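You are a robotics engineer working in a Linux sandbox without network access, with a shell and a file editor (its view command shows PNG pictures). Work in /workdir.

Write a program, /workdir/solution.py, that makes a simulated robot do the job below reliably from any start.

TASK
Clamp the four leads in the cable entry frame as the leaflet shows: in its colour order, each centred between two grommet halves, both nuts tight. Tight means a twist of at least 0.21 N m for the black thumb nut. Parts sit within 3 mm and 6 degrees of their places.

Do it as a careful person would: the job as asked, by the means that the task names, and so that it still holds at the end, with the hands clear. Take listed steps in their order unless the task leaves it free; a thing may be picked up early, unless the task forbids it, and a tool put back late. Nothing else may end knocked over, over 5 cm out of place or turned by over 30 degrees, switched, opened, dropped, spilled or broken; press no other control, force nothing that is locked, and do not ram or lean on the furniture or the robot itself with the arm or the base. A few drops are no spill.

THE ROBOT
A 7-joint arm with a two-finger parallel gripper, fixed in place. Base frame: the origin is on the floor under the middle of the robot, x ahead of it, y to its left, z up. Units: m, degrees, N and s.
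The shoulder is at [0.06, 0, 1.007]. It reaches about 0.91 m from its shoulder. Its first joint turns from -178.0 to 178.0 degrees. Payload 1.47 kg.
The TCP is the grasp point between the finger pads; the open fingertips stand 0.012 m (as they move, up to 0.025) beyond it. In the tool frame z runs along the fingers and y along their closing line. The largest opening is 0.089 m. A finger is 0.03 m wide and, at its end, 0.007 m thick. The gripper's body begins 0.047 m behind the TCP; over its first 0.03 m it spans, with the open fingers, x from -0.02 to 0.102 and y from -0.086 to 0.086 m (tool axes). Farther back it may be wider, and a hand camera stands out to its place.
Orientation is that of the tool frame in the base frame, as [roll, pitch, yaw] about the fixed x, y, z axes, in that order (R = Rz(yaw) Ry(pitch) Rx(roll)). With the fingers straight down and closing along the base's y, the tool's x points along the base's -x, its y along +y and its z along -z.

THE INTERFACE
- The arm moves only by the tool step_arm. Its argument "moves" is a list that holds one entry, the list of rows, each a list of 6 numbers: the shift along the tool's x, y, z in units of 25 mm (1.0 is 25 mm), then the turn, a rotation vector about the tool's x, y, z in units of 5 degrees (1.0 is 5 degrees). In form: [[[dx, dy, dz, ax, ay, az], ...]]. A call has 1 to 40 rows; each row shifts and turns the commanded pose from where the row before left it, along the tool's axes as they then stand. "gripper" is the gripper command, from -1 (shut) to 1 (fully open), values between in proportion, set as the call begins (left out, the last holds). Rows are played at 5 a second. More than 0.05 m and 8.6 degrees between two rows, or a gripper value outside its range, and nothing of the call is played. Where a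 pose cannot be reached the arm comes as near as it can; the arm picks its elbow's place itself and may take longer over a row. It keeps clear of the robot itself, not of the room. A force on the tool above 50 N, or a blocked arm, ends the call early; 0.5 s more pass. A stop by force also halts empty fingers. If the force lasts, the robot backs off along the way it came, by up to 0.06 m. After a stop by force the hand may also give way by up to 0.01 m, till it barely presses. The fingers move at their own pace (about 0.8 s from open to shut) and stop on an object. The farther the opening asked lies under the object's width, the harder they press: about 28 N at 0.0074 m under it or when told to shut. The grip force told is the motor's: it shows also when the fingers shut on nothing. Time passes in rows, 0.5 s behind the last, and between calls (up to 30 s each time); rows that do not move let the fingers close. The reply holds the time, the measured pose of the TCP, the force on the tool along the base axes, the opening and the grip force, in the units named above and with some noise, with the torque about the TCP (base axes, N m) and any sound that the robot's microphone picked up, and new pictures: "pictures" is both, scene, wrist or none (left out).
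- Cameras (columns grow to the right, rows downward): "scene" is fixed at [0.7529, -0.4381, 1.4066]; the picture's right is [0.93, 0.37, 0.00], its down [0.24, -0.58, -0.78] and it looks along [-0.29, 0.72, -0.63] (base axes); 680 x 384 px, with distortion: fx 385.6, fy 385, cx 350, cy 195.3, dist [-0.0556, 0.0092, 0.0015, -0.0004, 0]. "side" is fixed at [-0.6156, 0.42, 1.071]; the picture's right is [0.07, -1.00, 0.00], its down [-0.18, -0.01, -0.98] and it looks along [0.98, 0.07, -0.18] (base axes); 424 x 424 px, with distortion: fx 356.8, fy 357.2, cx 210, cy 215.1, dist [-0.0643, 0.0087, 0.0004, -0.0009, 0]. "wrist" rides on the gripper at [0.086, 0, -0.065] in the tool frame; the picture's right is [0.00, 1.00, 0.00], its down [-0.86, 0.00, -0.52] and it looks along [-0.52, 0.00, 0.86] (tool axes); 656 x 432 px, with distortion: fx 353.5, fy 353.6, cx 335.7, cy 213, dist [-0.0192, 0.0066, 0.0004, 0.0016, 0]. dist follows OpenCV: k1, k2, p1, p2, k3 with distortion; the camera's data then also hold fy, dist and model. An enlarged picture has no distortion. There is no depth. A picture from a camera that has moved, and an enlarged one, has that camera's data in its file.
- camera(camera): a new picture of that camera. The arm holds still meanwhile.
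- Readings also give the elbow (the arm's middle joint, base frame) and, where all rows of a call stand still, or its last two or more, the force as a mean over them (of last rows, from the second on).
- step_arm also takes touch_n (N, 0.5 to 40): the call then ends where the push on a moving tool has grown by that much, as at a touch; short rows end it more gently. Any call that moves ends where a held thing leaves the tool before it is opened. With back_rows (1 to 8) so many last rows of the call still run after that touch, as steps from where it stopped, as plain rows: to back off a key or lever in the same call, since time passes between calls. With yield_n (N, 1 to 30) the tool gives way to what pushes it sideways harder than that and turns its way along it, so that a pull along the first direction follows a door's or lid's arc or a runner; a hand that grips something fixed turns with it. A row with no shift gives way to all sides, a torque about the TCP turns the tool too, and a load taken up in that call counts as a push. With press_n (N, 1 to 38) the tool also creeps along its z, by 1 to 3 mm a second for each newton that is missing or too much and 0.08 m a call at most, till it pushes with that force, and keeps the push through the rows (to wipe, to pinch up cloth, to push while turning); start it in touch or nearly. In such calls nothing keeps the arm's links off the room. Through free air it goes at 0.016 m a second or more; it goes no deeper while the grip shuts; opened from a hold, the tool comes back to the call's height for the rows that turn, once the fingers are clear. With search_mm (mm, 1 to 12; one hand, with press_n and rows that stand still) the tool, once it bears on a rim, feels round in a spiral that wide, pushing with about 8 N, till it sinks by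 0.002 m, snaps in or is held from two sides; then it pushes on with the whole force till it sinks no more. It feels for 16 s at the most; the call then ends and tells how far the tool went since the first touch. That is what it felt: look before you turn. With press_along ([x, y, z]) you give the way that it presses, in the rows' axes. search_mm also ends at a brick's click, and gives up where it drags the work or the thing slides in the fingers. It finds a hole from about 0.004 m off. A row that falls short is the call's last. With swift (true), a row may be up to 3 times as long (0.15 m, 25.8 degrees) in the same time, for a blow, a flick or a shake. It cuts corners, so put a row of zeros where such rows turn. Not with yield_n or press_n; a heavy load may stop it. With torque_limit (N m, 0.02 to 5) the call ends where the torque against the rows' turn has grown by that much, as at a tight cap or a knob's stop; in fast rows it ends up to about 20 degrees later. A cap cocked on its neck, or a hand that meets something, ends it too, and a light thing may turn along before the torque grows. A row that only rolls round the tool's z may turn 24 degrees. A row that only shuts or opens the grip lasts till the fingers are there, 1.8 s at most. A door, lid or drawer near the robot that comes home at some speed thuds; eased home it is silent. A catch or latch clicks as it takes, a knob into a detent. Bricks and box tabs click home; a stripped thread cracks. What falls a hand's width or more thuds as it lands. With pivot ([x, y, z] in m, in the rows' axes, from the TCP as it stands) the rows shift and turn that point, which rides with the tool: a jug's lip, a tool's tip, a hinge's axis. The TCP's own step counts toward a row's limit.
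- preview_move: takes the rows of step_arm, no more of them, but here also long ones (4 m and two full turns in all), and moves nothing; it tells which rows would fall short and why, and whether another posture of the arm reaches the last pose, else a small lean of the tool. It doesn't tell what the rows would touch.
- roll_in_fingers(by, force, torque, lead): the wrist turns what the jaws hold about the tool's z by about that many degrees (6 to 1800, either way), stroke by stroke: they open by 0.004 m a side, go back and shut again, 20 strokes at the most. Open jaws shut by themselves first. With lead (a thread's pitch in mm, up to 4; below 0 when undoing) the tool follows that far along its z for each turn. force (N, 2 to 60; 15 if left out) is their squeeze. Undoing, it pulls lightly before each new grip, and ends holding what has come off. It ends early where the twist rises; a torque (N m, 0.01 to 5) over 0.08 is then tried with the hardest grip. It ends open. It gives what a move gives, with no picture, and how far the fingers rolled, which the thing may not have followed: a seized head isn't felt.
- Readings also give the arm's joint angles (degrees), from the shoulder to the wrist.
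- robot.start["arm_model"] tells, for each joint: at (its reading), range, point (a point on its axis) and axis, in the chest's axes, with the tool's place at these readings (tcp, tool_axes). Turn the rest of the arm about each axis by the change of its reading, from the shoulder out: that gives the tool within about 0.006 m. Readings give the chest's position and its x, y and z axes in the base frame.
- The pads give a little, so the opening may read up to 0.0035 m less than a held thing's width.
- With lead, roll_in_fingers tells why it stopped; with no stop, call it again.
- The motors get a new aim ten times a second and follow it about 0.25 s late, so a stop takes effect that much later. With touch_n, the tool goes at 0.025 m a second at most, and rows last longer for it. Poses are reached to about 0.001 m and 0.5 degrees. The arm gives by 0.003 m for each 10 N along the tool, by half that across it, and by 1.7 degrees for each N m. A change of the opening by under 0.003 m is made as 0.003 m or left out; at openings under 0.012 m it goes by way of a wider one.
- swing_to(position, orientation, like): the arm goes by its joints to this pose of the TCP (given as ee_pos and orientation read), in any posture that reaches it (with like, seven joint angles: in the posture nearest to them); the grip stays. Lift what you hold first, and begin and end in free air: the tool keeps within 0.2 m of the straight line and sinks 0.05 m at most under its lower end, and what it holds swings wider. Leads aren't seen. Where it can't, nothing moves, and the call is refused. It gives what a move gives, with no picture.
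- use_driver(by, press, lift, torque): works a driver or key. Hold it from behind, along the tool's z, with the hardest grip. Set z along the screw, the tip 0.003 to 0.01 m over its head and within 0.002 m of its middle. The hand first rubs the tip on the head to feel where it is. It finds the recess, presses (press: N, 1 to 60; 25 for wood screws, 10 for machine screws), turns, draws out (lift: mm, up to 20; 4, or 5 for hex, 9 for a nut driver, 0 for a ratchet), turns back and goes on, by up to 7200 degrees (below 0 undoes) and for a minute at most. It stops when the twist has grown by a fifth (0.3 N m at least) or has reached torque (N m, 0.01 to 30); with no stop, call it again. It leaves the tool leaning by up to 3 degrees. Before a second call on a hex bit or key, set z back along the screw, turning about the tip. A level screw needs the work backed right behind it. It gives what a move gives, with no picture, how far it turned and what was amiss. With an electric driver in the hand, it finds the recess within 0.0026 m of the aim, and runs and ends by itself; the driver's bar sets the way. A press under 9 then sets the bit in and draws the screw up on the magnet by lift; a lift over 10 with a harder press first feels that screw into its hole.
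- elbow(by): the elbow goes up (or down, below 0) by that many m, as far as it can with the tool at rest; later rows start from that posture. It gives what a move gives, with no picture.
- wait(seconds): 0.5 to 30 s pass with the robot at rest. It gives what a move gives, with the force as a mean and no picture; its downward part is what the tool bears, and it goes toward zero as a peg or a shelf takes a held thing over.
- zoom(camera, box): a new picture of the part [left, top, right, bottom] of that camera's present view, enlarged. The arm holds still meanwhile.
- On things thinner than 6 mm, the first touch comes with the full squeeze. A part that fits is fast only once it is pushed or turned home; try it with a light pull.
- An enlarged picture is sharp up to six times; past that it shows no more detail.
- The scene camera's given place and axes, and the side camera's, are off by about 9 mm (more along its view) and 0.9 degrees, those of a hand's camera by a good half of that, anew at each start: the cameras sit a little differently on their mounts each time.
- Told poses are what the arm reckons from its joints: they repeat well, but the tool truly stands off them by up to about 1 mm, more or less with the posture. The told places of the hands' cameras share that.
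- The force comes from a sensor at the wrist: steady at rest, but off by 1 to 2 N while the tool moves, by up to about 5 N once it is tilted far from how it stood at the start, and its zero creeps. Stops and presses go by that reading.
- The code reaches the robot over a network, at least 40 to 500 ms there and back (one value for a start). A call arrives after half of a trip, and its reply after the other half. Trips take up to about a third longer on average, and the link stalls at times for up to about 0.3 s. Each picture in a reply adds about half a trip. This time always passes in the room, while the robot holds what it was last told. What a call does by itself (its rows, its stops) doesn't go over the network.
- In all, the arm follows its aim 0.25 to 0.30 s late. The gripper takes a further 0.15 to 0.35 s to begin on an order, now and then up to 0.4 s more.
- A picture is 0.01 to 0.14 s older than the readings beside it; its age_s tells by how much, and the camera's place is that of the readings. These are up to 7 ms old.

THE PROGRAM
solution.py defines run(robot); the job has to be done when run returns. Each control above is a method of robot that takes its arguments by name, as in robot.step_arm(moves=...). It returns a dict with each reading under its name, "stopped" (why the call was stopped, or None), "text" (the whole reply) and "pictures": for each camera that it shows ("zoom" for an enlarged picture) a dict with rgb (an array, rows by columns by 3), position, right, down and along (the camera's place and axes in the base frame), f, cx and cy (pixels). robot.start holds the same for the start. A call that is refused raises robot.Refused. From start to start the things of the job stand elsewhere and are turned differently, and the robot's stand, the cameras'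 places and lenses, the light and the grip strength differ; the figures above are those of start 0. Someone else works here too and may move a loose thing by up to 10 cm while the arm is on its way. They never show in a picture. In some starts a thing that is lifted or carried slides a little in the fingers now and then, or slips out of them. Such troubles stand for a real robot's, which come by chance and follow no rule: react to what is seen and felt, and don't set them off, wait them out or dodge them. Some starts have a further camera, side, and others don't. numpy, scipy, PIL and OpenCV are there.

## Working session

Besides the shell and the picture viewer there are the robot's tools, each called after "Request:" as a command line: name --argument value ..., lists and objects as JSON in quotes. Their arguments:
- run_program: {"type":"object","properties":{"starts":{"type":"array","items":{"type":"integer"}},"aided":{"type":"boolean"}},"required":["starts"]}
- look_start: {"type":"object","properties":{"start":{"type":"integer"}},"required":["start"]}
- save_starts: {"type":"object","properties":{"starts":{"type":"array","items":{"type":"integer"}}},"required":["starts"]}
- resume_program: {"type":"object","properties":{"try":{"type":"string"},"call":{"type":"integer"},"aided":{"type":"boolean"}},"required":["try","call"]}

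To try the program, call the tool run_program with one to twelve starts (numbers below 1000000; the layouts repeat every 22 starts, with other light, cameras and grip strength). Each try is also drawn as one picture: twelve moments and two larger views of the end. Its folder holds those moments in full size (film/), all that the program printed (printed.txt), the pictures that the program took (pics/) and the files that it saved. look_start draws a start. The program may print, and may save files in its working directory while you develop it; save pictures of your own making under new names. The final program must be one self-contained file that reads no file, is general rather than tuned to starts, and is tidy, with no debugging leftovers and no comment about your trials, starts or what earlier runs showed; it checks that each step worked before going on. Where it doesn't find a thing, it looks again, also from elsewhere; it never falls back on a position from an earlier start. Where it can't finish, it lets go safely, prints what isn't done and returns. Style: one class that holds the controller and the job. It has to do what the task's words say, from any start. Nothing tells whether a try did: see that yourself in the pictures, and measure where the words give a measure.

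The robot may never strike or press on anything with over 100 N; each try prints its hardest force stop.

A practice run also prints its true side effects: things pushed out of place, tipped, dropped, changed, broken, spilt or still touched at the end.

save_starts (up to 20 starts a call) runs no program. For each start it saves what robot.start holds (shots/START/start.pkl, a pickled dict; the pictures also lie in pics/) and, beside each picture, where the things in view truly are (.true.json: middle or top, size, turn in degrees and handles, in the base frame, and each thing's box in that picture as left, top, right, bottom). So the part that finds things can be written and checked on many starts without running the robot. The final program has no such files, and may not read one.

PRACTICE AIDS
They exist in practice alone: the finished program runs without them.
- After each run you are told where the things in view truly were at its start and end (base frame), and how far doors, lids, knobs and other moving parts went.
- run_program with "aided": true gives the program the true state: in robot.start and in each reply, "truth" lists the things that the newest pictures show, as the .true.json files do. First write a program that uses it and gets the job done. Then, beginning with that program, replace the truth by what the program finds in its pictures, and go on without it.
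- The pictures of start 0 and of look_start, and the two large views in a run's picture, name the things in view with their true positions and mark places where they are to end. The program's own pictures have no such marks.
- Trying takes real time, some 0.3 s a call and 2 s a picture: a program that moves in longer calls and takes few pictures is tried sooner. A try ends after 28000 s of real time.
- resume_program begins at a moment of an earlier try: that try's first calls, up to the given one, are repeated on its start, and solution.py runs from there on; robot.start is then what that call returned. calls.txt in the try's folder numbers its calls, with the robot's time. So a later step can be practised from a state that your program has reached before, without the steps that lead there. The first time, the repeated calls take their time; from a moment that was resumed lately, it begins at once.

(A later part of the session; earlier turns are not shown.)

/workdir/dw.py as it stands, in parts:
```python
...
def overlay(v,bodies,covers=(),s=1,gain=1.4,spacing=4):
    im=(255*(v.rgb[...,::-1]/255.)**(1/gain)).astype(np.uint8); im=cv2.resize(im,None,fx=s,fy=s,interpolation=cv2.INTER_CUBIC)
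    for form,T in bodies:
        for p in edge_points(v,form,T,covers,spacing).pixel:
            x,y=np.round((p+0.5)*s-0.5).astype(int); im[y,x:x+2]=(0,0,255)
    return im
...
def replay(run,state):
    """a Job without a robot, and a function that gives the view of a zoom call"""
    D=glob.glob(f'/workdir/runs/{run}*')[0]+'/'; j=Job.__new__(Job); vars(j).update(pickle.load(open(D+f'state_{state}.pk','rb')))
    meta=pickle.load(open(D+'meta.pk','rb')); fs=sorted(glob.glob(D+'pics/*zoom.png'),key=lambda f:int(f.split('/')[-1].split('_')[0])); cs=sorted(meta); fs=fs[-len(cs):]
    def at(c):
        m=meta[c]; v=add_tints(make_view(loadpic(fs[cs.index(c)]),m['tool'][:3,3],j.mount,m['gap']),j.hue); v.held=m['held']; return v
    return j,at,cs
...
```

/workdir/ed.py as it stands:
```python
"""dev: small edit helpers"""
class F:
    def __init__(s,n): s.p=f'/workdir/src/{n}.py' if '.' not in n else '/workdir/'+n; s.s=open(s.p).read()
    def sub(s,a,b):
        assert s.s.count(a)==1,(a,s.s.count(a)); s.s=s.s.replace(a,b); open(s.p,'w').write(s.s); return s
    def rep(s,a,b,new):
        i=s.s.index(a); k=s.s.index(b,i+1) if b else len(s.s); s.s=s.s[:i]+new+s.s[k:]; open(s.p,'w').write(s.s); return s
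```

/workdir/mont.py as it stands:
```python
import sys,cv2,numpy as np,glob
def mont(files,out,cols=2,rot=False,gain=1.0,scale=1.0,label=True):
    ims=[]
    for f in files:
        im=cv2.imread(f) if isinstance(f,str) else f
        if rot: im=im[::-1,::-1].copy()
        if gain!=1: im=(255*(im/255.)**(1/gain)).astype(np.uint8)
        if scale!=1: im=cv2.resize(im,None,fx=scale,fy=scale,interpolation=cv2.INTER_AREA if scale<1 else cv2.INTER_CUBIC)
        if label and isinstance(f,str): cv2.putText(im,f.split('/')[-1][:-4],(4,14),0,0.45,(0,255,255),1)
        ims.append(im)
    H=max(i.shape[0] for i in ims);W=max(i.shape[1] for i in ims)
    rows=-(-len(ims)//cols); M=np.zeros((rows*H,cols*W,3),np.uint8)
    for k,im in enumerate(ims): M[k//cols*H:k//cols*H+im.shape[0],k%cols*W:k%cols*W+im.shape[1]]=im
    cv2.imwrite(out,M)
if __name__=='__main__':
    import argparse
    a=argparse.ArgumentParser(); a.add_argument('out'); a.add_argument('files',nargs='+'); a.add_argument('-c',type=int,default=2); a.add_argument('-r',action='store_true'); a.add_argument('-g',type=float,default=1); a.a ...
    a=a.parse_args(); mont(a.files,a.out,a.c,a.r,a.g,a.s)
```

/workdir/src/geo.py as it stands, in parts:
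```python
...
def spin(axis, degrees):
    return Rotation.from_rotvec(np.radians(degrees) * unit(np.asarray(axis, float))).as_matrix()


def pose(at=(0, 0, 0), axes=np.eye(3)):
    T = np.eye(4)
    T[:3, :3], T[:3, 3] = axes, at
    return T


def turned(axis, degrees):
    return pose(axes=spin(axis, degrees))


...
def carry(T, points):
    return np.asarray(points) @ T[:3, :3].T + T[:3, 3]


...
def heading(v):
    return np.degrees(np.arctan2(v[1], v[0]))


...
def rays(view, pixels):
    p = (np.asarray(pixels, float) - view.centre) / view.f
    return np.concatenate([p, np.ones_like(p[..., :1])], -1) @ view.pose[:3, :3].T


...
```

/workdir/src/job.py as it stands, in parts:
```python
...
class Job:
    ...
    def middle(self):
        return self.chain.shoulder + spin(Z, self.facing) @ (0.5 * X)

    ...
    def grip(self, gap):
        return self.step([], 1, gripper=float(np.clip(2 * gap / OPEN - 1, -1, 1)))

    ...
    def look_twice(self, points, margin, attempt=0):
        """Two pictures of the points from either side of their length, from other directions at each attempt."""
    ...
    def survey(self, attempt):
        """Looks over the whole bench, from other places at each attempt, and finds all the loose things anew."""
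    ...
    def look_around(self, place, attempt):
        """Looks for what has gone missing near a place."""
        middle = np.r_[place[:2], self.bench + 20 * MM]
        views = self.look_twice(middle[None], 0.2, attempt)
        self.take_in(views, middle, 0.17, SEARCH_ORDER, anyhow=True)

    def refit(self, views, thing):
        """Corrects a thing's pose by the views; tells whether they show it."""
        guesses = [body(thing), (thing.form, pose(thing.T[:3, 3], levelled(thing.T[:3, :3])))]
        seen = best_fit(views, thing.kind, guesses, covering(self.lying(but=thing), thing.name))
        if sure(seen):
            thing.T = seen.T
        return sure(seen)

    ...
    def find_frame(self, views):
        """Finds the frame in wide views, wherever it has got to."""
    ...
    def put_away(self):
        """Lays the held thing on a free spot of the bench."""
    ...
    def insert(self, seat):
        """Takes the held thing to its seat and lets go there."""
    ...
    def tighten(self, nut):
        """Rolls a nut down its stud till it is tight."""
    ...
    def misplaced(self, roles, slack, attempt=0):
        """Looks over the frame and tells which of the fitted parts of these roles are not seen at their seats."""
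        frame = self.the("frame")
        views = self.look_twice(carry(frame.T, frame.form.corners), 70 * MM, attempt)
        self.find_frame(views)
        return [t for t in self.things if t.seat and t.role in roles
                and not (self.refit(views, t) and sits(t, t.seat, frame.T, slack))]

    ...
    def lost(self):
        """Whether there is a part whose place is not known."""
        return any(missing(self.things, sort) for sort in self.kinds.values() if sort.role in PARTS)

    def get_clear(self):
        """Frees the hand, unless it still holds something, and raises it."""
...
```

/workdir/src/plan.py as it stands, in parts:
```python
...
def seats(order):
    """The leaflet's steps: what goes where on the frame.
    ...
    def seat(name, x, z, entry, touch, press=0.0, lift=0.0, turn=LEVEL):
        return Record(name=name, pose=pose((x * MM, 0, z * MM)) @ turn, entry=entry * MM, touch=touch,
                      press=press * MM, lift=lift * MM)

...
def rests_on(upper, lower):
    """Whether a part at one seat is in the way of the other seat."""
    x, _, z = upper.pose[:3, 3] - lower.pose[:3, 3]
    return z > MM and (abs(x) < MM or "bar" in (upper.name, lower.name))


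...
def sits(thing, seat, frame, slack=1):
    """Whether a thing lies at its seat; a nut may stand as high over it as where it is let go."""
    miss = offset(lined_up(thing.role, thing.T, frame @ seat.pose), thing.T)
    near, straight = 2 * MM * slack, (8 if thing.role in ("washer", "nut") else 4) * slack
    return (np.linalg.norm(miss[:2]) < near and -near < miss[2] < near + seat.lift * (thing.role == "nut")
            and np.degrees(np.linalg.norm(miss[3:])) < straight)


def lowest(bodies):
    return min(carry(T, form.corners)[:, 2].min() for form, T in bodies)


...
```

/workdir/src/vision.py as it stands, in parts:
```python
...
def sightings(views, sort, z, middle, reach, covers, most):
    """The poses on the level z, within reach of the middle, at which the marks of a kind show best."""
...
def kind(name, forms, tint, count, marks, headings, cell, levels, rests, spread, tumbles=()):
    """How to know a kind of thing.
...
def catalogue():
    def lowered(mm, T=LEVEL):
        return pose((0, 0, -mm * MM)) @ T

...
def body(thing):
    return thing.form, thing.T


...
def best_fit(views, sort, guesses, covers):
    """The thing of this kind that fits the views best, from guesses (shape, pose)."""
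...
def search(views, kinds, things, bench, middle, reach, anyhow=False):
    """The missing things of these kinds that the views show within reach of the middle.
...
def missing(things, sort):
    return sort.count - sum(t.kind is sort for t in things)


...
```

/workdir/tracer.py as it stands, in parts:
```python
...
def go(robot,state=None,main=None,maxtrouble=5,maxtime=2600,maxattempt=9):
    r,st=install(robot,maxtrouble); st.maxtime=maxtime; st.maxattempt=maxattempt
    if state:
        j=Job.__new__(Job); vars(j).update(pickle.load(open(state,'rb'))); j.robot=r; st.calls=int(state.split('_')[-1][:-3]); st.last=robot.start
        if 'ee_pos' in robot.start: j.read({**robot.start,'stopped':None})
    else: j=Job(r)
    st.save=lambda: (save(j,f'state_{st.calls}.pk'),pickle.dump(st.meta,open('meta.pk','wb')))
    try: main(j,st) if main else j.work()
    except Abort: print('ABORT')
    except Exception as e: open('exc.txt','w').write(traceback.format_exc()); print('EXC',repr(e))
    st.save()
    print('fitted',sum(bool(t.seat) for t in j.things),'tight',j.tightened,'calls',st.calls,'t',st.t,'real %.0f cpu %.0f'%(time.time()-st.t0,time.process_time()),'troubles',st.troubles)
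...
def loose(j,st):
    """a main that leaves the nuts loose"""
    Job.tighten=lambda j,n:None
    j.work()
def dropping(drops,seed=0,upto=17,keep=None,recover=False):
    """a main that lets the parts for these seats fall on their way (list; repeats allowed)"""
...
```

```bash
cd /workdir && grep -v 'frame d' runs/036_start3/log.txt | cut -c1-140 | head -50
```

```text
c552 t0 !recover 1
c557 t905 review 1
c563 t910 refit 2 orange lead r44 a-18 z26.4 t1 g1.52 d 1.09 -0.58 -12.44 0.06 0.46 -1.36
c563 t910 !refit failed 2 yellow lead r42 a-12 z38.8 t1 g0.16 d 0.00 0.00 0.00 0.00 0.00 0.00
c569 t916 refit 2 orange lead r44 a-18 z26.7 t1 g1.56 d -0.08 -0.11 0.31 -0.00 -0.01 -0.02
c569 t916 plan orange lead 0.1s lean 1/0 extra 12 cost 2 pinch 0 at [  0.  60. -11.]
c578 t931 picked d -0.69 -0.11 0.00 0.00 -0.00 -0.14 gap 20.3
c582 t934 load lead 0.40 -0.20 -1.15 0.41 0.28 -0.18 s0.61 w0.49 gap 20.3
c585 t939 load lead 0.09 0.02 0.09 0.20 0.04 0.01 s0.61 w0.48 gap 20.3
c587 t943 release at [-72.1  -0.2  37.8] F [-0.1  0.3  0.1] M [-37. -24.  -3.]
c591 t946 refit 1 orange lead r43 a-18 z28.7 t2 g1.64 d -0.93 -0.11 -9.03 -0.13 -1.82 -0.04
c598 t953 refit 2 orange lead r43 a-18 z26.8 t1 g1.55 d -0.02 0.14 -1.84 0.06 0.86 0.16
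c598 t953 plan orange lead 0.0s lean 1/0 extra 12 cost 2 pinch 0 at [  0.  60. -11.]
c607 t967 picked d -0.97 0.02 0.00 0.00 0.00 -0.10 gap 20.3
c611 t970 load lead 0.60 0.05 -0.63 0.43 -0.05 0.02 s0.61 w0.48 gap 20.3
c614 t975 load lead -0.17 0.00 0.13 0.13 0.04 0.03 s0.61 w0.48 gap 20.3
c619 t983 release at [-71.7  -0.2  37.3] F [-0.1 -0.2  0.3] M [41.  0.  5.]
c623 t987 refit 1 orange lead r43 a-18 z28.9 t2 g1.64 d -0.16 0.59 -8.85 -0.14 -2.03 0.05
c630 t993 refit 2 orange lead r43 a-18 z27.1 t1 g1.57 d -0.49 -0.02 -1.80 0.07 1.01 0.05
c630 t993 plan orange lead 0.0s lean 1/0 extra 12 cost 2 pinch 0 at [  0.  60. -11.]
c639 t1008 picked d -0.14 -0.17 0.00 0.00 -0.00 -0.10 gap 20.3
c643 t1011 load lead 0.12 0.31 -1.13 0.69 0.29 0.26 s0.61 w0.46 gap 20.3
c646 t1016 load lead -0.08 -0.03 0.14 0.23 -0.03 -0.04 s0.61 w0.48 gap 20.3
c651 t1024 release at [-71.4   0.6  38.3] F [ 0.  -0.2  0.4] M [67.  3.  9.]
c655 t1027 refit 1 orange lead r43 a-18 z28.5 t2 g1.63 d -1.25 0.73 -9.38 -0.13 -1.84 0.20
c662 t1034 !refit failed 2 yellow lead r42 a-12 z38.8 t1 g0.13 d 0.00 0.00 0.00 0.00 0.00 0.00
c662 t1034 refit 2 orange lead r43 a-18 z26.9 t1 g1.54 d -0.12 0.15 -1.62 0.07 1.20 0.21
c662 t1034 plan orange lead 0.0s lean 1/0 extra 12 cost 2 pinch 0 at [  0.  60. -11.]
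c671 t1049 picked d -0.62 -0.00 0.00 0.00 -0.01 -0.18 gap 20.3
c675 t1052 load lead 0.57 -0.31 -0.74 0.67 0.18 -0.30 s0.61 w0.45 gap 20.3
c678 t1057 load lead -0.13 0.04 0.15 0.36 0.17 0.06 s0.59 w0.46 gap 20.3
c683 t1064 release at [-71.9   0.2  38.7] F [-0.1  0.1 -0.1] M [-37. -14.  -3.]
c687 t1068 refit 1 orange lead r43 a-18 z28.5 t2 g1.65 d -1.35 -0.65 -9.08 -0.13 -1.80 -0.36
c694 t1075 refit 2 orange lead r43 a-18 z26.6 t1 g1.55 d 0.01 0.35 -1.85 0.06 0.86 0.11
c694 t1075 plan orange lead 0.0s lean 1/0 extra 12 cost 2 pinch 0 at [  0.  60. -11.]
c703 t1089 picked d -0.75 -0.08 0.00 0.00 0.00 -0.10 gap 20.3
c707 t1093 load lead 1.00 0.39 -1.29 0.50 -0.11 0.32 s0.59 w0.45 gap 20.3
c710 t1097 load lead -0.13 -0.04 0.11 0.44 0.03 -0.02 s0.60 w0.46 gap 20.3
c714 t1104 release at [-71.5  -0.3  38.2] F [-0.3 -0.  -0.2] M [-19. -45.  28.]
c718 t1108 refit 1 orange lead r43 a-18 z28.6 t2 g1.65 d -0.48 0.90 -9.11 -0.13 -1.83 -0.08
c725 t1115 refit 2 orange lead r43 a-18 z27.0 t1 g1.55 d -0.08 0.21 -1.58 0.06 0.91 0.14
c725 t1115 plan orange lead 0.0s lean 1/0 extra 12 cost 2 pinch 0 at [  0.  60. -11.]
c734 t1129 picked d -0.66 -0.00 0.00 0.00 -0.00 -0.14 gap 20.3
c738 t1132 load lead 0.42 -0.16 -0.49 0.48 -0.05 -0.14 s0.61 w0.47 gap 20.3
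c741 t1137 load lead -0.21 0.03 0.23 0.09 0.05 0.02 s0.62 w0.48 gap 20.3
c746 t1145 release at [-71.8   0.7  37.8] F [ 0.3 -0.1  0.1] M [ -5.  34. -18.]
c750 t1149 refit 1 orange lead r43 a-18 z28.4 t2 g1.66 d -1.37 -0.11 -9.01 -0.12 -1.76 -0.43
c757 t1156 refit 2 orange lead r43 a-18 z26.9 t0 g1.54 d -0.41 0.04 -1.53 0.09 1.21 0.21
c757 t1156 plan orange lead 0.0s lean 0/0 extra 12 cost 1 pinch 0 at [  0.  60. -11.]
c766 t1170 picked d -0.04 -0.28 -0.00 0.00 -0.01 -0.22 gap 20.3
```

View /workdir/runs/036_start3/ov/0563_refit_lead.jpg

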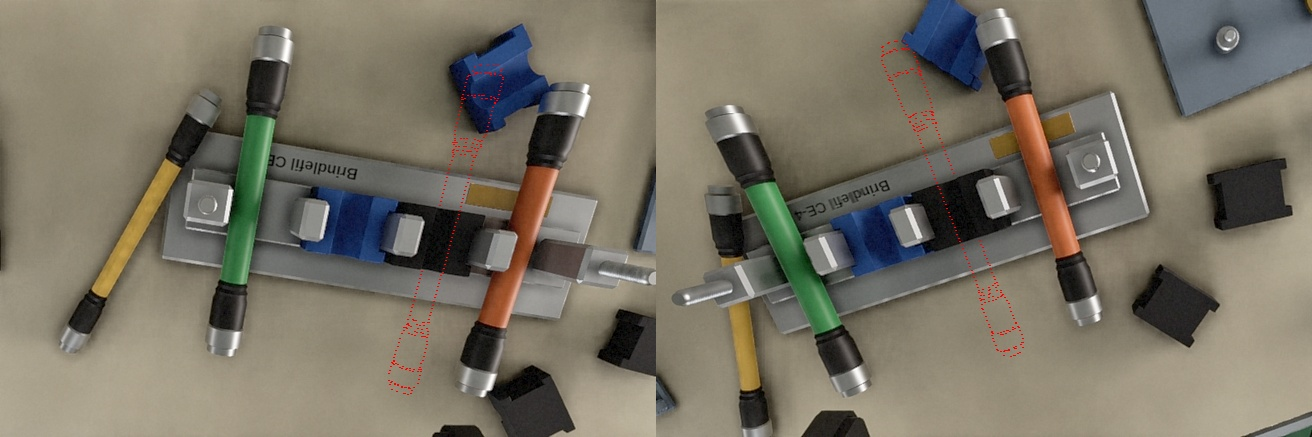

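```bash
cd /workdir && head -3 runs/036_start3/calls.txt; sed -n '545,556p' runs/036_start3/calls.txt; sed -n '548,556p' runs/035_start3/calls.txt; cat runs/036_start3/printed.txt | head; ls runs/036_start3/film
```

```text
1 1.0 s step_arm
2 4.6 s swing_to
3 5.4 s step_arm
545 886.1 s step_arm
546 888.3 s swing_to
547 891.0 s step_arm
548 891.8 s step_arm
549 891.9 s zoom
550 893.7 s step_arm
551 895.7 s step_arm
552 897.1 s step_arm
553 898.2 s step_arm
554 899.4 s step_arm
555 901.5 s step_arm
556 902.9 s step_arm
548 907.1 s step_arm
549 907.2 s zoom
550 909.0 s step_arm
551 911.0 s step_arm
552 912.4 s step_arm
553 913.6 s step_arm
554 915.1 s step_arm
555 917.1 s step_arm
556 918.5 s step_arm
ABORT
fitted 4 tight 0 calls 843 t 1267.2 real 379 cpu 27 troubles 0
00_0s.png
01_38s.png
02_93s.png
03_140s.png
04_197s.png
05_284s.png
06_443s.png
07_618s.png
08_803s.png
09_938s.png
10_1097s.png
11_1267s.png
```

```bash
cd /workdir && cat > tmp/e.py <<'E'
from ed import F
j=F('job')
j.rep('''    def misplaced''','''    def lost''','''    def misplaced(self, parts, slack, attempt=0):
        """Looks over the frame and tells which of these fitted parts are not seen at their seats."""
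        frame = self.the("frame")
        views = self.look_twice(carry(frame.T, frame.form.corners), 70 * MM, attempt)
        self.find_frame(views)
        return [t for t in parts if not (self.refit(views, t) and sits(t, t.seat, frame.T, slack))]

    def fitted(self, *roles):
        return [t for t in self.things if t.seat and t.role in roles]

    def review(self, attempt):
        """Finds the frame again and, while the bar is not on, takes back the parts that have been disturbed."""
        halves = self.fitted("half") if attempt > 2 else []
        parts = self.fitted("lead") + [t for t in halves if not any(rests_on(u.seat, t.seat) for u in halves)]
        for thing in self.misplaced([] if self.fitted("bar") else parts, 1.2, attempt):
            self.seat(thing, None)

    def recover(self, attempt):
        """Gets the hand empty and clear after a step went wrong, and looks at how things lie now."""
        place = self.tool[:3, 3]
        self.get_clear()
        if not self.held:
            self.grip(OPEN)
            if self.lost():
                self.look_around(place, attempt)
            if self.lost() or attempt % 4 == 3:
                self.survey(attempt)
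        self.review(attempt)
        if self.held:
            self.put_away()

''')
j.sub('self.misplaced(["lead", "bar", "nut"], 1.6)','self.misplaced(self.fitted("lead", "bar", "nut"), 1.6)')
j.sub('self.tighten([t for t in self.things if t.role == "nut"][self.tightened % 2])','self.tighten(self.fitted("nut")[self.tightened % 2])')
j.sub('if trouble and self.steps:','if self.steps and (trouble or attempt % 5 == 4):')
j.sub('above = [t for t in self.things if t.seat and rests_on(t.seat, seat)]','above = [t for t in self.fitted(*PARTS) if rests_on(t.seat, seat)]')
E
./py tmp/e.py; cat > solution.py <<'E'
import sys; sys.path.insert(0,'/workdir')
import tracer
def run(robot):
    tracer.go(robot,'/workdir/runs/033_start2/state_304.pk',main=tracer.dropping(range(8,17),3),maxtrouble=30,maxtime=3500,maxattempt=8)
E
cat > tmp/e.py <<'E'
from ed import F
F('tracer.py').sub('''        if 'ee_pos' in robot.start''','''        K=catalogue(); new=seats([(j.steps[4+i].name,j.steps[i].name) for i in range(4)]) if len(j.steps)==17 else j.steps
        for a,b in zip(j.steps,new): vars(a).update(vars(b))
        j.kinds['nut'].forms[:]=K['nut'].forms
        for t in j.things:
            if t.role=='nut': t.form=K['nut'].forms[0]
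        if 'ee_pos' in robot.start''')
E
./py tmp/e.py
```

```text
(no output)
```

Request:
resume_program --try "033_start2" --call 304

```text
start 2: the program ran to its end; ended at 1299 s after 479 calls; force stops 0; side effects: none; picture: runs/037_start2/film.png
truly, at the start (base frame, m): 
truly, at the end (base frame, m): 
ABORT
fitted 10 tight 0 calls 782 t 1298.4 real 915 cpu 261 troubles 10
```

```bash
cd /workdir; ./lg 037
```

```text
== 037_start2
c321 DROP blue half f -0.37 at [-256. -156.   98.]
c332 found ['blue half r49 a2 z15.9 t90 g1.46'] missing []
c372 SEAT 8 blue half -0.07 -0.25 -0.26 -0.04 -0.25 0.09
c389 DROP black half f -0.14 at [-127. -118.   62.]
c401 found ['black half r49 a14 z8.2 t179 g1.53'] missing []
c448 SEAT 9 black half 0.40 0.08 -0.32 0.02 -0.18 -0.01
c455 plan blue half 0.0s None
c455 lay_aside
c455 plan blue half 1.0s lean 24/66 extra 12 cost 49 pinch 0 at [ 0.  -1.  -8.2]
c466 REFUSED swing_to it found no way there; nothing moved {'position': [0.5309977977840505, 0.07685857100836962, 0.8770
c490 DROP blue half f 0.70 at [-31. -53. 120.]
c500 found [] missing ['blue half']
c500 survey 2
c527 found [] missing []
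c539 refit failed 2 blue half r57 a30 z11.7 t11 g0.97 d 0.00 0.00 0.00 0.00 0.00 0.00
c545 found [] missing ['blue half']
c545 TROUBLE inspect the blue half is not where it was
c554 found [] missing ['blue half']
c554 survey 3
c587 found [] missing ['blue half']
c593 survey 0
c620 found ['blue half r56 a30 z19.1 t92 g1.33'] missing []
c626 refit failed 2 blue half r56 a30 z19.1 t92 g0.74 d 0.00 0.00 0.00 0.00 0.00 0.00
c632 found ['blue half r56 a30 z22.2 t88 g1.59'] missing []
c632 TROUBLE inspect the blue half is not where it was
c647 plan blue half 0.4s None
c647 lay_aside
c647 plan blue half 2.0s None
c647 plan blue half 2.0s None
c647 plan blue half 1.8s None
c647 plan blue half 1.8s None
c647 lay_aside
c647 plan blue half 1.8s None
c647 plan blue half 1.8s None
c647 plan blue half 1.8s None
c647 plan blue half 1.8s None
c647 lay_aside
c647 plan blue half 1.8s None
c647 plan blue half 1.8s None
c647 plan blue half 1.8s None
c647 plan blue half 2.1s None
c647 lay_aside
c647 plan blue half 2.1s None
c647 plan blue half 2.0s None
c647 plan blue half 1.8s None
c647 plan blue half 1.8s None
c647 drag
c647 TROUBLE drag no way to take the blue half
c662 plan blue half 0.4s None
c662 lay_aside
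c662 plan blue half 1.8s None
c662 plan blue half 1.8s None
c662 plan blue half 1.8s None
c662 plan blue half 1.8s None
c662 lay_aside
c662 plan blue half 1.8s None
c662 plan blue half 2.0s None
c662 plan blue half 2.0s None
c662 plan blue half 2.1s None
c662 lay_aside
c662 plan blue half 2.0s None
c662 plan blue half 2.1s None
c662 plan blue half 2.2s None
c662 plan blue half 2.1s None
c662 lay_aside
c662 plan blue half 2.0s None
c662 plan blue half 2.0s None
c662 plan blue half 2.2s None
c662 plan blue half 2.2s None
c662 drag
c662 TROUBLE drag no way to take the blue half
c677 plan blue half 0.4s None
c677 lay_aside
c677 plan blue half 2.2s None
c677 plan blue half 2.1s None
c677 plan blue half 2.0s None
c677 plan blue half 2.2s None
c677 lay_aside
c677 plan blue half 2.5s None
c677 plan blue half 2.5s None
c677 plan blue half 2.4s None
c677 plan blue half 2.4s None
c677 lay_aside
c677 plan blue half 2.5s None
c677 plan blue half 2.4s None
c677 plan blue half 2.4s None
c677 plan blue half 2.4s None
c677 lay_aside
c677 plan blue half 2.2s None
c677 plan blue half 2.3s None
c677 plan blue half 2.3s None
c677 plan blue half 2.3s None
c677 drag
c677 TROUBLE drag no way to take the blue half
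c680 survey 7
c713 found [] missing ['blue half']
c719 survey 0
c746 found ['blue half r56 a30 z18.2 t88 g1.33'] missing []
c752 refit failed 2 blue half r56 a30 z18.2 t88 g0.96 d 0.00 0.00 0.00 0.00 0.00 0.00
c758 found ['blue half r56 a30 z15.3 t90 g1.33'] missing []
c758 TROUBLE inspect the blue half is not where it was
c773 refit 2 blue half r56 a30 z20.7 t90 g1.13 d -1.35 0.72 5.38 -3.26 -9.57 0.20
c773 plan blue half 0.0s None
c773 lay_aside
c773 lay_aside
c773 lay_aside
c773 lay_aside
c773 drag
c773 TROUBLE drag no way to take the blue half
```

```bash
cd /workdir; ls runs/037_start2/ov | tail -30 | tr '\n' ' '; ls runs/037_start2/*.pk | tr '\n' ' '; grep -E '^c(46[0-9]|47[0-9]) ' runs/037_start2/log.txt | sed -E 's/([0-9]\.[0-9]{2})[0-9]+/\1/g' | cut -c1-300; cat > tmp/a.py <<'E'
from dw import *
fs=[f for c in (539,626,647,773) for f in glob.glob(f'runs/037_start2/ov/{c:04d}_refit_half.jpg')]
cv2.imwrite('tmp/a.png',cv2.resize(np.vstack([cv2.imread(f) for f in fs]),None,fx=.75,fy=.75,interpolation=cv2.INTER_AREA))
E
./py tmp/a.py
```

```text
0426_frame.jpg 0429_frame.jpg 0442_frame.jpg 0448_refit_half.jpg 0455_refit_half.jpg 0464_pick.jpg 0479_refit_half.jpg 0488_pick.jpg 0533_refit_lead.jpg 0539_refit_half.jpg 0593_refit_half.jpg 0593_refit_lead.jpg 0626_refit_half.jpg 0641_refit_half.jpg 0641_refit_lead.jpg 0647_refit_half.jpg 0656_refit_half.jpg 0656_refit_lead.jpg 0662_refit_half.jpg 0671_refit_half.jpg 0671_refit_lead.jpg 0677_refit_half.jpg 0719_refit_half.jpg 0719_refit_lead.jpg 0752_refit_half.jpg 0767_refit_half.jpg 0767_refit_lead.jpg 0773_refit_half.jpg 0782_refit_half.jpg 0782_refit_lead.jpg runs/037_start2/meta.pk runs/037_start2/state_322.pk runs/037_start2/state_372.pk runs/037_start2/state_390.pk runs/037_start2/state_448.pk runs/037_start2/state_491.pk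 runs/037_start2/state_545.pk runs/037_start2/state_632.pk runs/037_start2/state_647.pk runs/037_start2/state_662.pk runs/037_start2/state_677.pk runs/037_start2/state_758.pk runs/037_start2/state_773.pk runs/037_start2/state_782.pk c464 t716 picked d -0.14 0.27 0.22 0.16 0.06 0.05 gap 41.3
c466 t720 !REFUSED swing_to it found no way there; nothing moved {'position': [0.53, 0.07, 0.87], 'orientation': [-179.99, -66.00, 10.33], 'like': [8.00, 23.55, 0.09, 160.05, -2.16, -69.60, -0.18]} [14.7, -6.1, 0.9, 128.2, -19.7, 73.5, -46.6]
c470 t732 release at [-179.2 -139.5    9.8] F [ 0.1 -0.2  0.1] M [24. 10. 11.]
c479 t745 refit 2 blue half r50 a9 z8.3 t180 g1.66 d -0.85 -0.19 -0.73 -0.01 0.04 -0.46
c479 t745 plan blue half 0.0s lean 0/0 extra 12 cost 4 pinch 0 at [0. 0. 2.]
```

View /workdir/tmp/a.png

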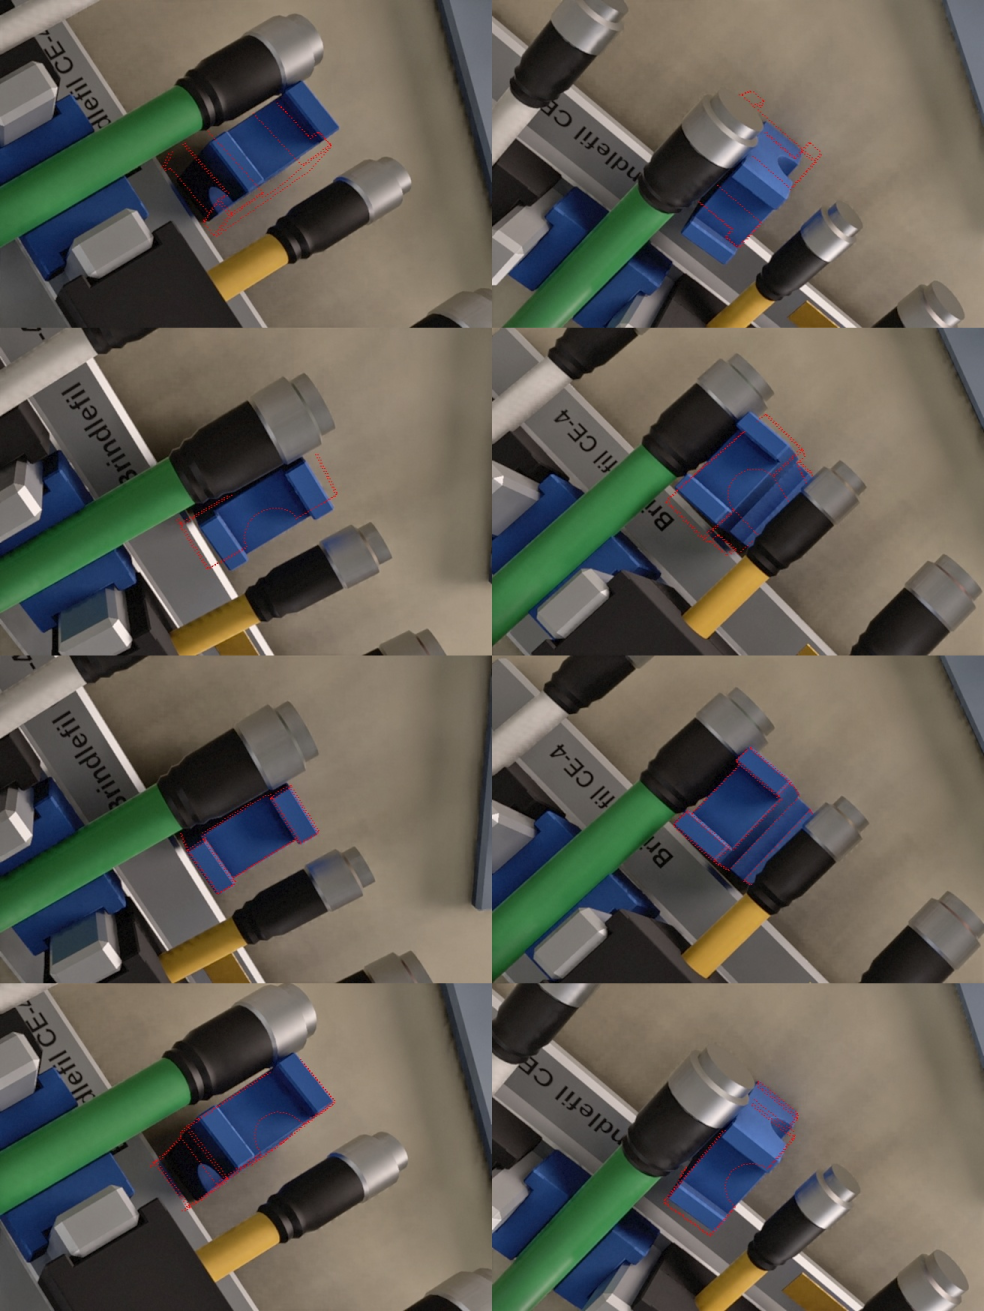

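```bash
cd /workdir && cat > tmp/e.py <<'E'
from ed import F
v=F('vision')
v.sub('''    bench. `rests` are the ways it mostly lies and `tumbles` the other ways, each against the pattern's pose."""''','''    bench. `rests` are the ways it mostly lies, against the pattern's pose, and `tumbles` the ways it may be turned
    after a fall."""''')
v.sub('''    both_ways = [LEVEL''','''    def all_round(axis, tilts, step, end=360):
        return [turned(Z, yaw) @ turned(axis, tilt) for tilt in tilts for yaw in range(0, end, step)]

    both_ways = [LEVEL''')
v.sub('[LEVEL], loose, [turned(X, 90)]),','[LEVEL], loose,\n             [turned(Y, pitch) @ turned(X, roll) for pitch in (0, 14, -14) for roll in (0, 45, 90, -45)]),')
v.sub('[turned(X, 35)]),','[LEVEL, *all_round(X, (30, 65), 45)]),')
v.sub('[OVER, turned(X, 90), turned(X, 25)]),','[LEVEL, OVER, *all_round(X, (25, 60, 90, 120, 155), 45)]),')
v.sub('[lowered(-8, turned(X, 90)), lowered(-12, turned(Y, 90))]))','all_round(X, (0, 30, -30, 90), 30, 180) + all_round(Y, (30, -30, 90), 30, 180)))')
v.sub('[ACROSS @ turned(X, 18 * s) for s in SIDES]))','\n                          [turned(X, tilt) for tilt in (0, 15, -15, 30, -30, 50, -50)]))').sub('loose, \n','loose,\n')
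v.sub('''def covering(''','''def tumbled_fit(views, seen, covers):
    """The thing that fits the views best among all the ways it may have come to lie where it was seen."""
    for _ in range(3):
        place = pose(seen.T[:3, 3], spin(Z, heading(seen.T[:3, 0])))
        guesses = [body(seen)] + [(seen.form, place @ T) for T in seen.kind.tumbles]
        seen, before = best_fit(views, seen.kind, guesses, covers), seen
        if seen.grade < before.grade + 0.05:
            break
    return seen


def covering(''')
v.rep('''            rests = [*sort.rests''','''    for thing in sorted(filter''','''            seen = sorted((s for z in levels for s in sightings(views, sort, bench + z, middle, reach, masks, wanted + 3)),
                          key=lambda s: -s[0])
            fits = [best_fit(views, sort, [(form, T @ rest) for form in sort.forms for rest in sort.rests], covers)
                    for strength, T in seen[:wanted + 3] if strength > 0.6 * seen[0][0]]
            if anyhow and sort.role in PARTS:
                fits = [tumbled_fit(views, t, covers) for t in sorted(fits, key=lambda t: -t.grade)[:wanted + 1]]
            found += fits
''')
E
./py tmp/e.py; cat > t_drop.py <<'E'
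"""re-finding of dropped things on saved views"""
from dw import *
K=catalogue()
def case(run,state,name,c0,c1,reach=.17,show=None):
    j,at,cs=replay(run,state); vs=[at(c) for c in cs if c0<c<=c1]
    for t in j.things: t.kind=K[t.name]
    th=[t for t in j.things]; 
    if not missing(th,K[name]): th.remove(min([t for t in th if t.name==name and not t.seat],key=lambda t:abs(t.T[2,2])))
    mid=j.middle() if len(vs)>2 else np.mean([on_level(v,j.bench+.02) for v in vs],axis=0)
    t0=time.time(); r=search(vs,[K[name]],th,j.bench,mid,.68 if len(vs)>2 else reach,True)
    print(run,c1,len(vs),[('r%.0f z%.1f'%(100*np.linalg.norm(t.T[:2,3]-[.06,0]),(t.T[2,3]-j.bench)/MM),t.T[2,:3].round(2),round(t.grade,2)) for t in r],'%.1fs'%(time.time()-t0),flush=True)
def on_level(v,z):
    d=rays(v,v.centre); return v.pose[:3,3]+d*(z-v.pose[2,3])/d[2]
if __name__=='__main__':
    for a,b in ((491,500),(500,527),(539,545),(545,554),(554,587),(593,620),(626,632),(680,713),(752,758)): case('037',545,'blue half',a,b)
    case('037',322,'blue half',322,332); case('037',390,'black half',390,401)
E
./py t_drop.py
```

```text
037 500 2 [] 8.4s
037 527 9 [('r57 z1.2', array([-1.  , -0.01, -0.08]), np.float64(1.15))] 7.2s
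037 545 2 [('r56 z20.8', array([-1.  ,  0.01, -0.  ]), np.float64(1.55))] 10.7s
037 554 2 [('r56 z20.4', array([-1.  ,  0.01, -0.  ]), np.float64(1.59))] 7.0s
037 587 11 [] 2.8s
037 620 9 [('r56 z20.7', array([-1.  ,  0.02, -0.01]), np.float64(1.59))] 19.0s
037 632 2 [('r56 z22.2', array([-1.  ,  0.  ,  0.04]), np.float64(1.58))] 9.2s
037 713 11 [('r56 z20.2', array([-1.  , -0.  , -0.01]), np.float64(1.44))] 21.3s
037 758 2 [('r56 z21.1', array([-1.  ,  0.  , -0.02]), np.float64(1.54))] 8.8s
037 332 2 [('r49 z15.9', array([-0., -1., -0.]), np.float64(1.56))] 6.7s
037 401 2 [('r49 z8.2', array([ 0.01, -0.01, -1.  ]), np.float64(1.53))] 3.3s
```

```bash
cd /workdir && cat > tmp/e.py <<'E'
from ed import F
v=F('vision')
v.sub('def sightings(views, sort, z, middle, reach, covers, most):','def sightings(views, sort, z, middle, reach, covers, most, faintest):').sub('best.max(initial=0) > 0.25:','best.max(initial=0) > faintest:')
v.sub('''            seen = sorted((s for z in levels for s in sightings(views, sort, bench + z, middle, reach, masks, wanted + 3)),
                          key=lambda s: -s[0])''','''            seen = [s for z in levels
                    for s in sightings(views, sort, bench + z, middle, reach, masks, wanted + 3, 0.1 if anyhow else 0.25)]
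            seen.sort(key=lambda s: -s[0])''')
v.sub('def tumbled_fit(views, seen, covers):','def tumbled_fit(views, seen, covers, bench):').sub('tumbled_fit(views, t, covers)','tumbled_fit(views, t, covers, bench)')
v.sub('''        guesses = [body(seen)] + [(seen.form, place @ T) for T in seen.kind.tumbles]
''','''        guesses = [(seen.form, lifted(T, max(0, bench - lowest([(seen.form, T)]))))
                   for T in (seen.T, *(place @ tumble for tumble in seen.kind.tumbles))]
''')
p=F('plan'); p.sub('''def lowest(bodies):
    return min(carry(T, form.corners)[:, 2].min() for form, T in bodies)


''','').sub('''

def lifted(T, by):
    return pose(by * Z) @ T
''','')
F('geo').sub('def inverse(T)','''def lifted(T, by):
    return pose(by * Z) @ T


def inverse(T)''').sub('def clearance(','''def lowest(bodies):
    return min(carry(T, form.corners)[:, 2].min() for form, T in bodies)


def clearance(''')
E
./py tmp/e.py; ./py t_drop.py; cat > tmp/a.py <<'E'
from dw import *
j,at,cs=replay('037',647); t=j.loose('blue half')[0]
vs=[at(c) for c in cs if 491<c<=500]
cv2.imwrite('tmp/a.png',np.hstack([overlay(v,[body(t)]) for v in vs]))
E
./py tmp/a.py
```

```text
037 500 2 [('r56 z20.7', array([-1.  , -0.  , -0.02]), np.float64(1.51))] 9.0s
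037 527 9 [('r56 z20.8', array([-1.  , -0.02,  0.05]), np.float64(1.58))] 8.0s
037 545 2 [('r56 z20.8', array([-1.  ,  0.01, -0.  ]), np.float64(1.55))] 10.9s
037 554 2 [('r56 z20.4', array([-1.  ,  0.01, -0.  ]), np.float64(1.59))] 6.9s
037 587 11 [] 2.5s
037 620 9 [('r56 z20.7', array([-1.  ,  0.02, -0.01]), np.float64(1.58))] 15.8s
037 632 2 [('r56 z22.2', array([-1.  ,  0.  ,  0.04]), np.float64(1.58))] 9.2s
037 713 11 [('r56 z20.1', array([-1.,  0., -0.]), np.float64(1.44))] 18.1s
037 758 2 [('r56 z21.1', array([-1.  ,  0.  , -0.02]), np.float64(1.54))] 9.1s
037 332 2 [('r49 z15.8', array([ 0.01,  1.  , -0.  ]), np.float64(1.56))] 6.0s
037 401 2 [('r49 z8.1', array([ 0.01, -0.01, -1.  ]), np.float64(1.53))] 3.4s
```

View /workdir/tmp/a.png

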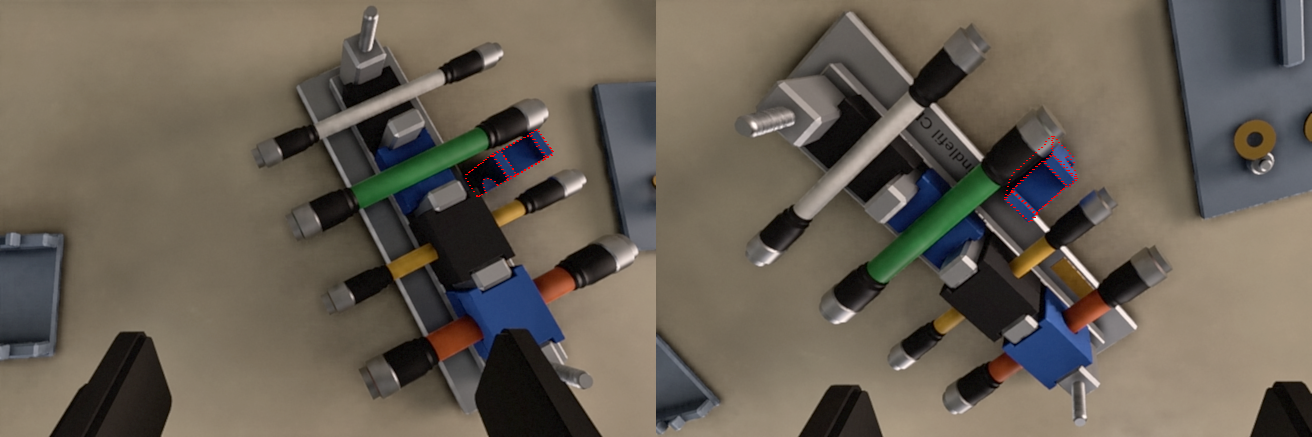

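```bash
cd /workdir && cat > tmp/a.py <<'E'
from dw import *
K=catalogue()
j,at,cs=replay('037',545); vs=[at(c) for c in cs if 554<c<=587]
masks=[body(t) for t in j.things if t.kind.tint=='blue' or t.role=='lead']
for z in (9,24,36,48):
    print(z,[(round(s,2),T[:2,3].round(2),round(cv2.pointPolygonTest(j.outline,T[:2,3],True),2)) for s,T in sightings(vs,K['blue half'],j.bench+z*MM,j.middle(),.68,masks,4,.1)])
print(j.outline.round(2).tolist())
E
./py tmp/a.py
```

```text
9 [(np.float32(0.86), array([0.19, 0.93]), -0.02), (np.float32(0.76), array([0.55, 0.28]), 0.27), (np.float32(0.63), array([0.18, 0.91]), -0.01), (np.float32(0.56), array([0.1 , 0.88]), -0.04)]
24 [(np.float32(0.87), array([0.2 , 0.91]), 0.0), (np.float32(0.7), array([0.55, 0.28]), 0.27), (np.float32(0.56), array([0.09, 0.87]), -0.05), (np.float32(0.51), array([0.11, 0.87]), -0.03)]
36 [(np.float32(0.83), array([0.2, 0.9]), 0.01), (np.float32(0.61), array([0.55, 0.28]), 0.27), (np.float32(0.59), array([0.09, 0.86]), -0.04), (np.float32(0.53), array([-0.05,  0.7 ]), -0.02)]
48 [(np.float32(0.78), array([0.21, 0.89]), 0.02), (np.float32(0.64), array([0.55, 0.27]), 0.27), (np.float32(0.59), array([0.09, 0.86]), -0.04), (np.float32(0.54), array([-0.05,  0.7 ]), -0.02)]
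[[0.7200000286102295, -0.25], [0.7300000190734863, -0.23999999463558197], [1.0399999618530273, 0.05999999865889549], [1.0499999523162842, 0.09000000357627869], [1.0499999523162842, 0.12999999523162842], [0.9300000071525574, 0.4699999988079071], [0.3799999952316284, 0.9599999785423279], [0.33000001311302185, 0.9599999785423279], [0.25, 0.949999988079071], [0.2199999988079071, 0.9399999976158142], [-0.12999999523162842, 0.5899999737739563], [-0.12999999523162842, 0.5699999928474426], [0.6899999976158142, -0.25]]
```

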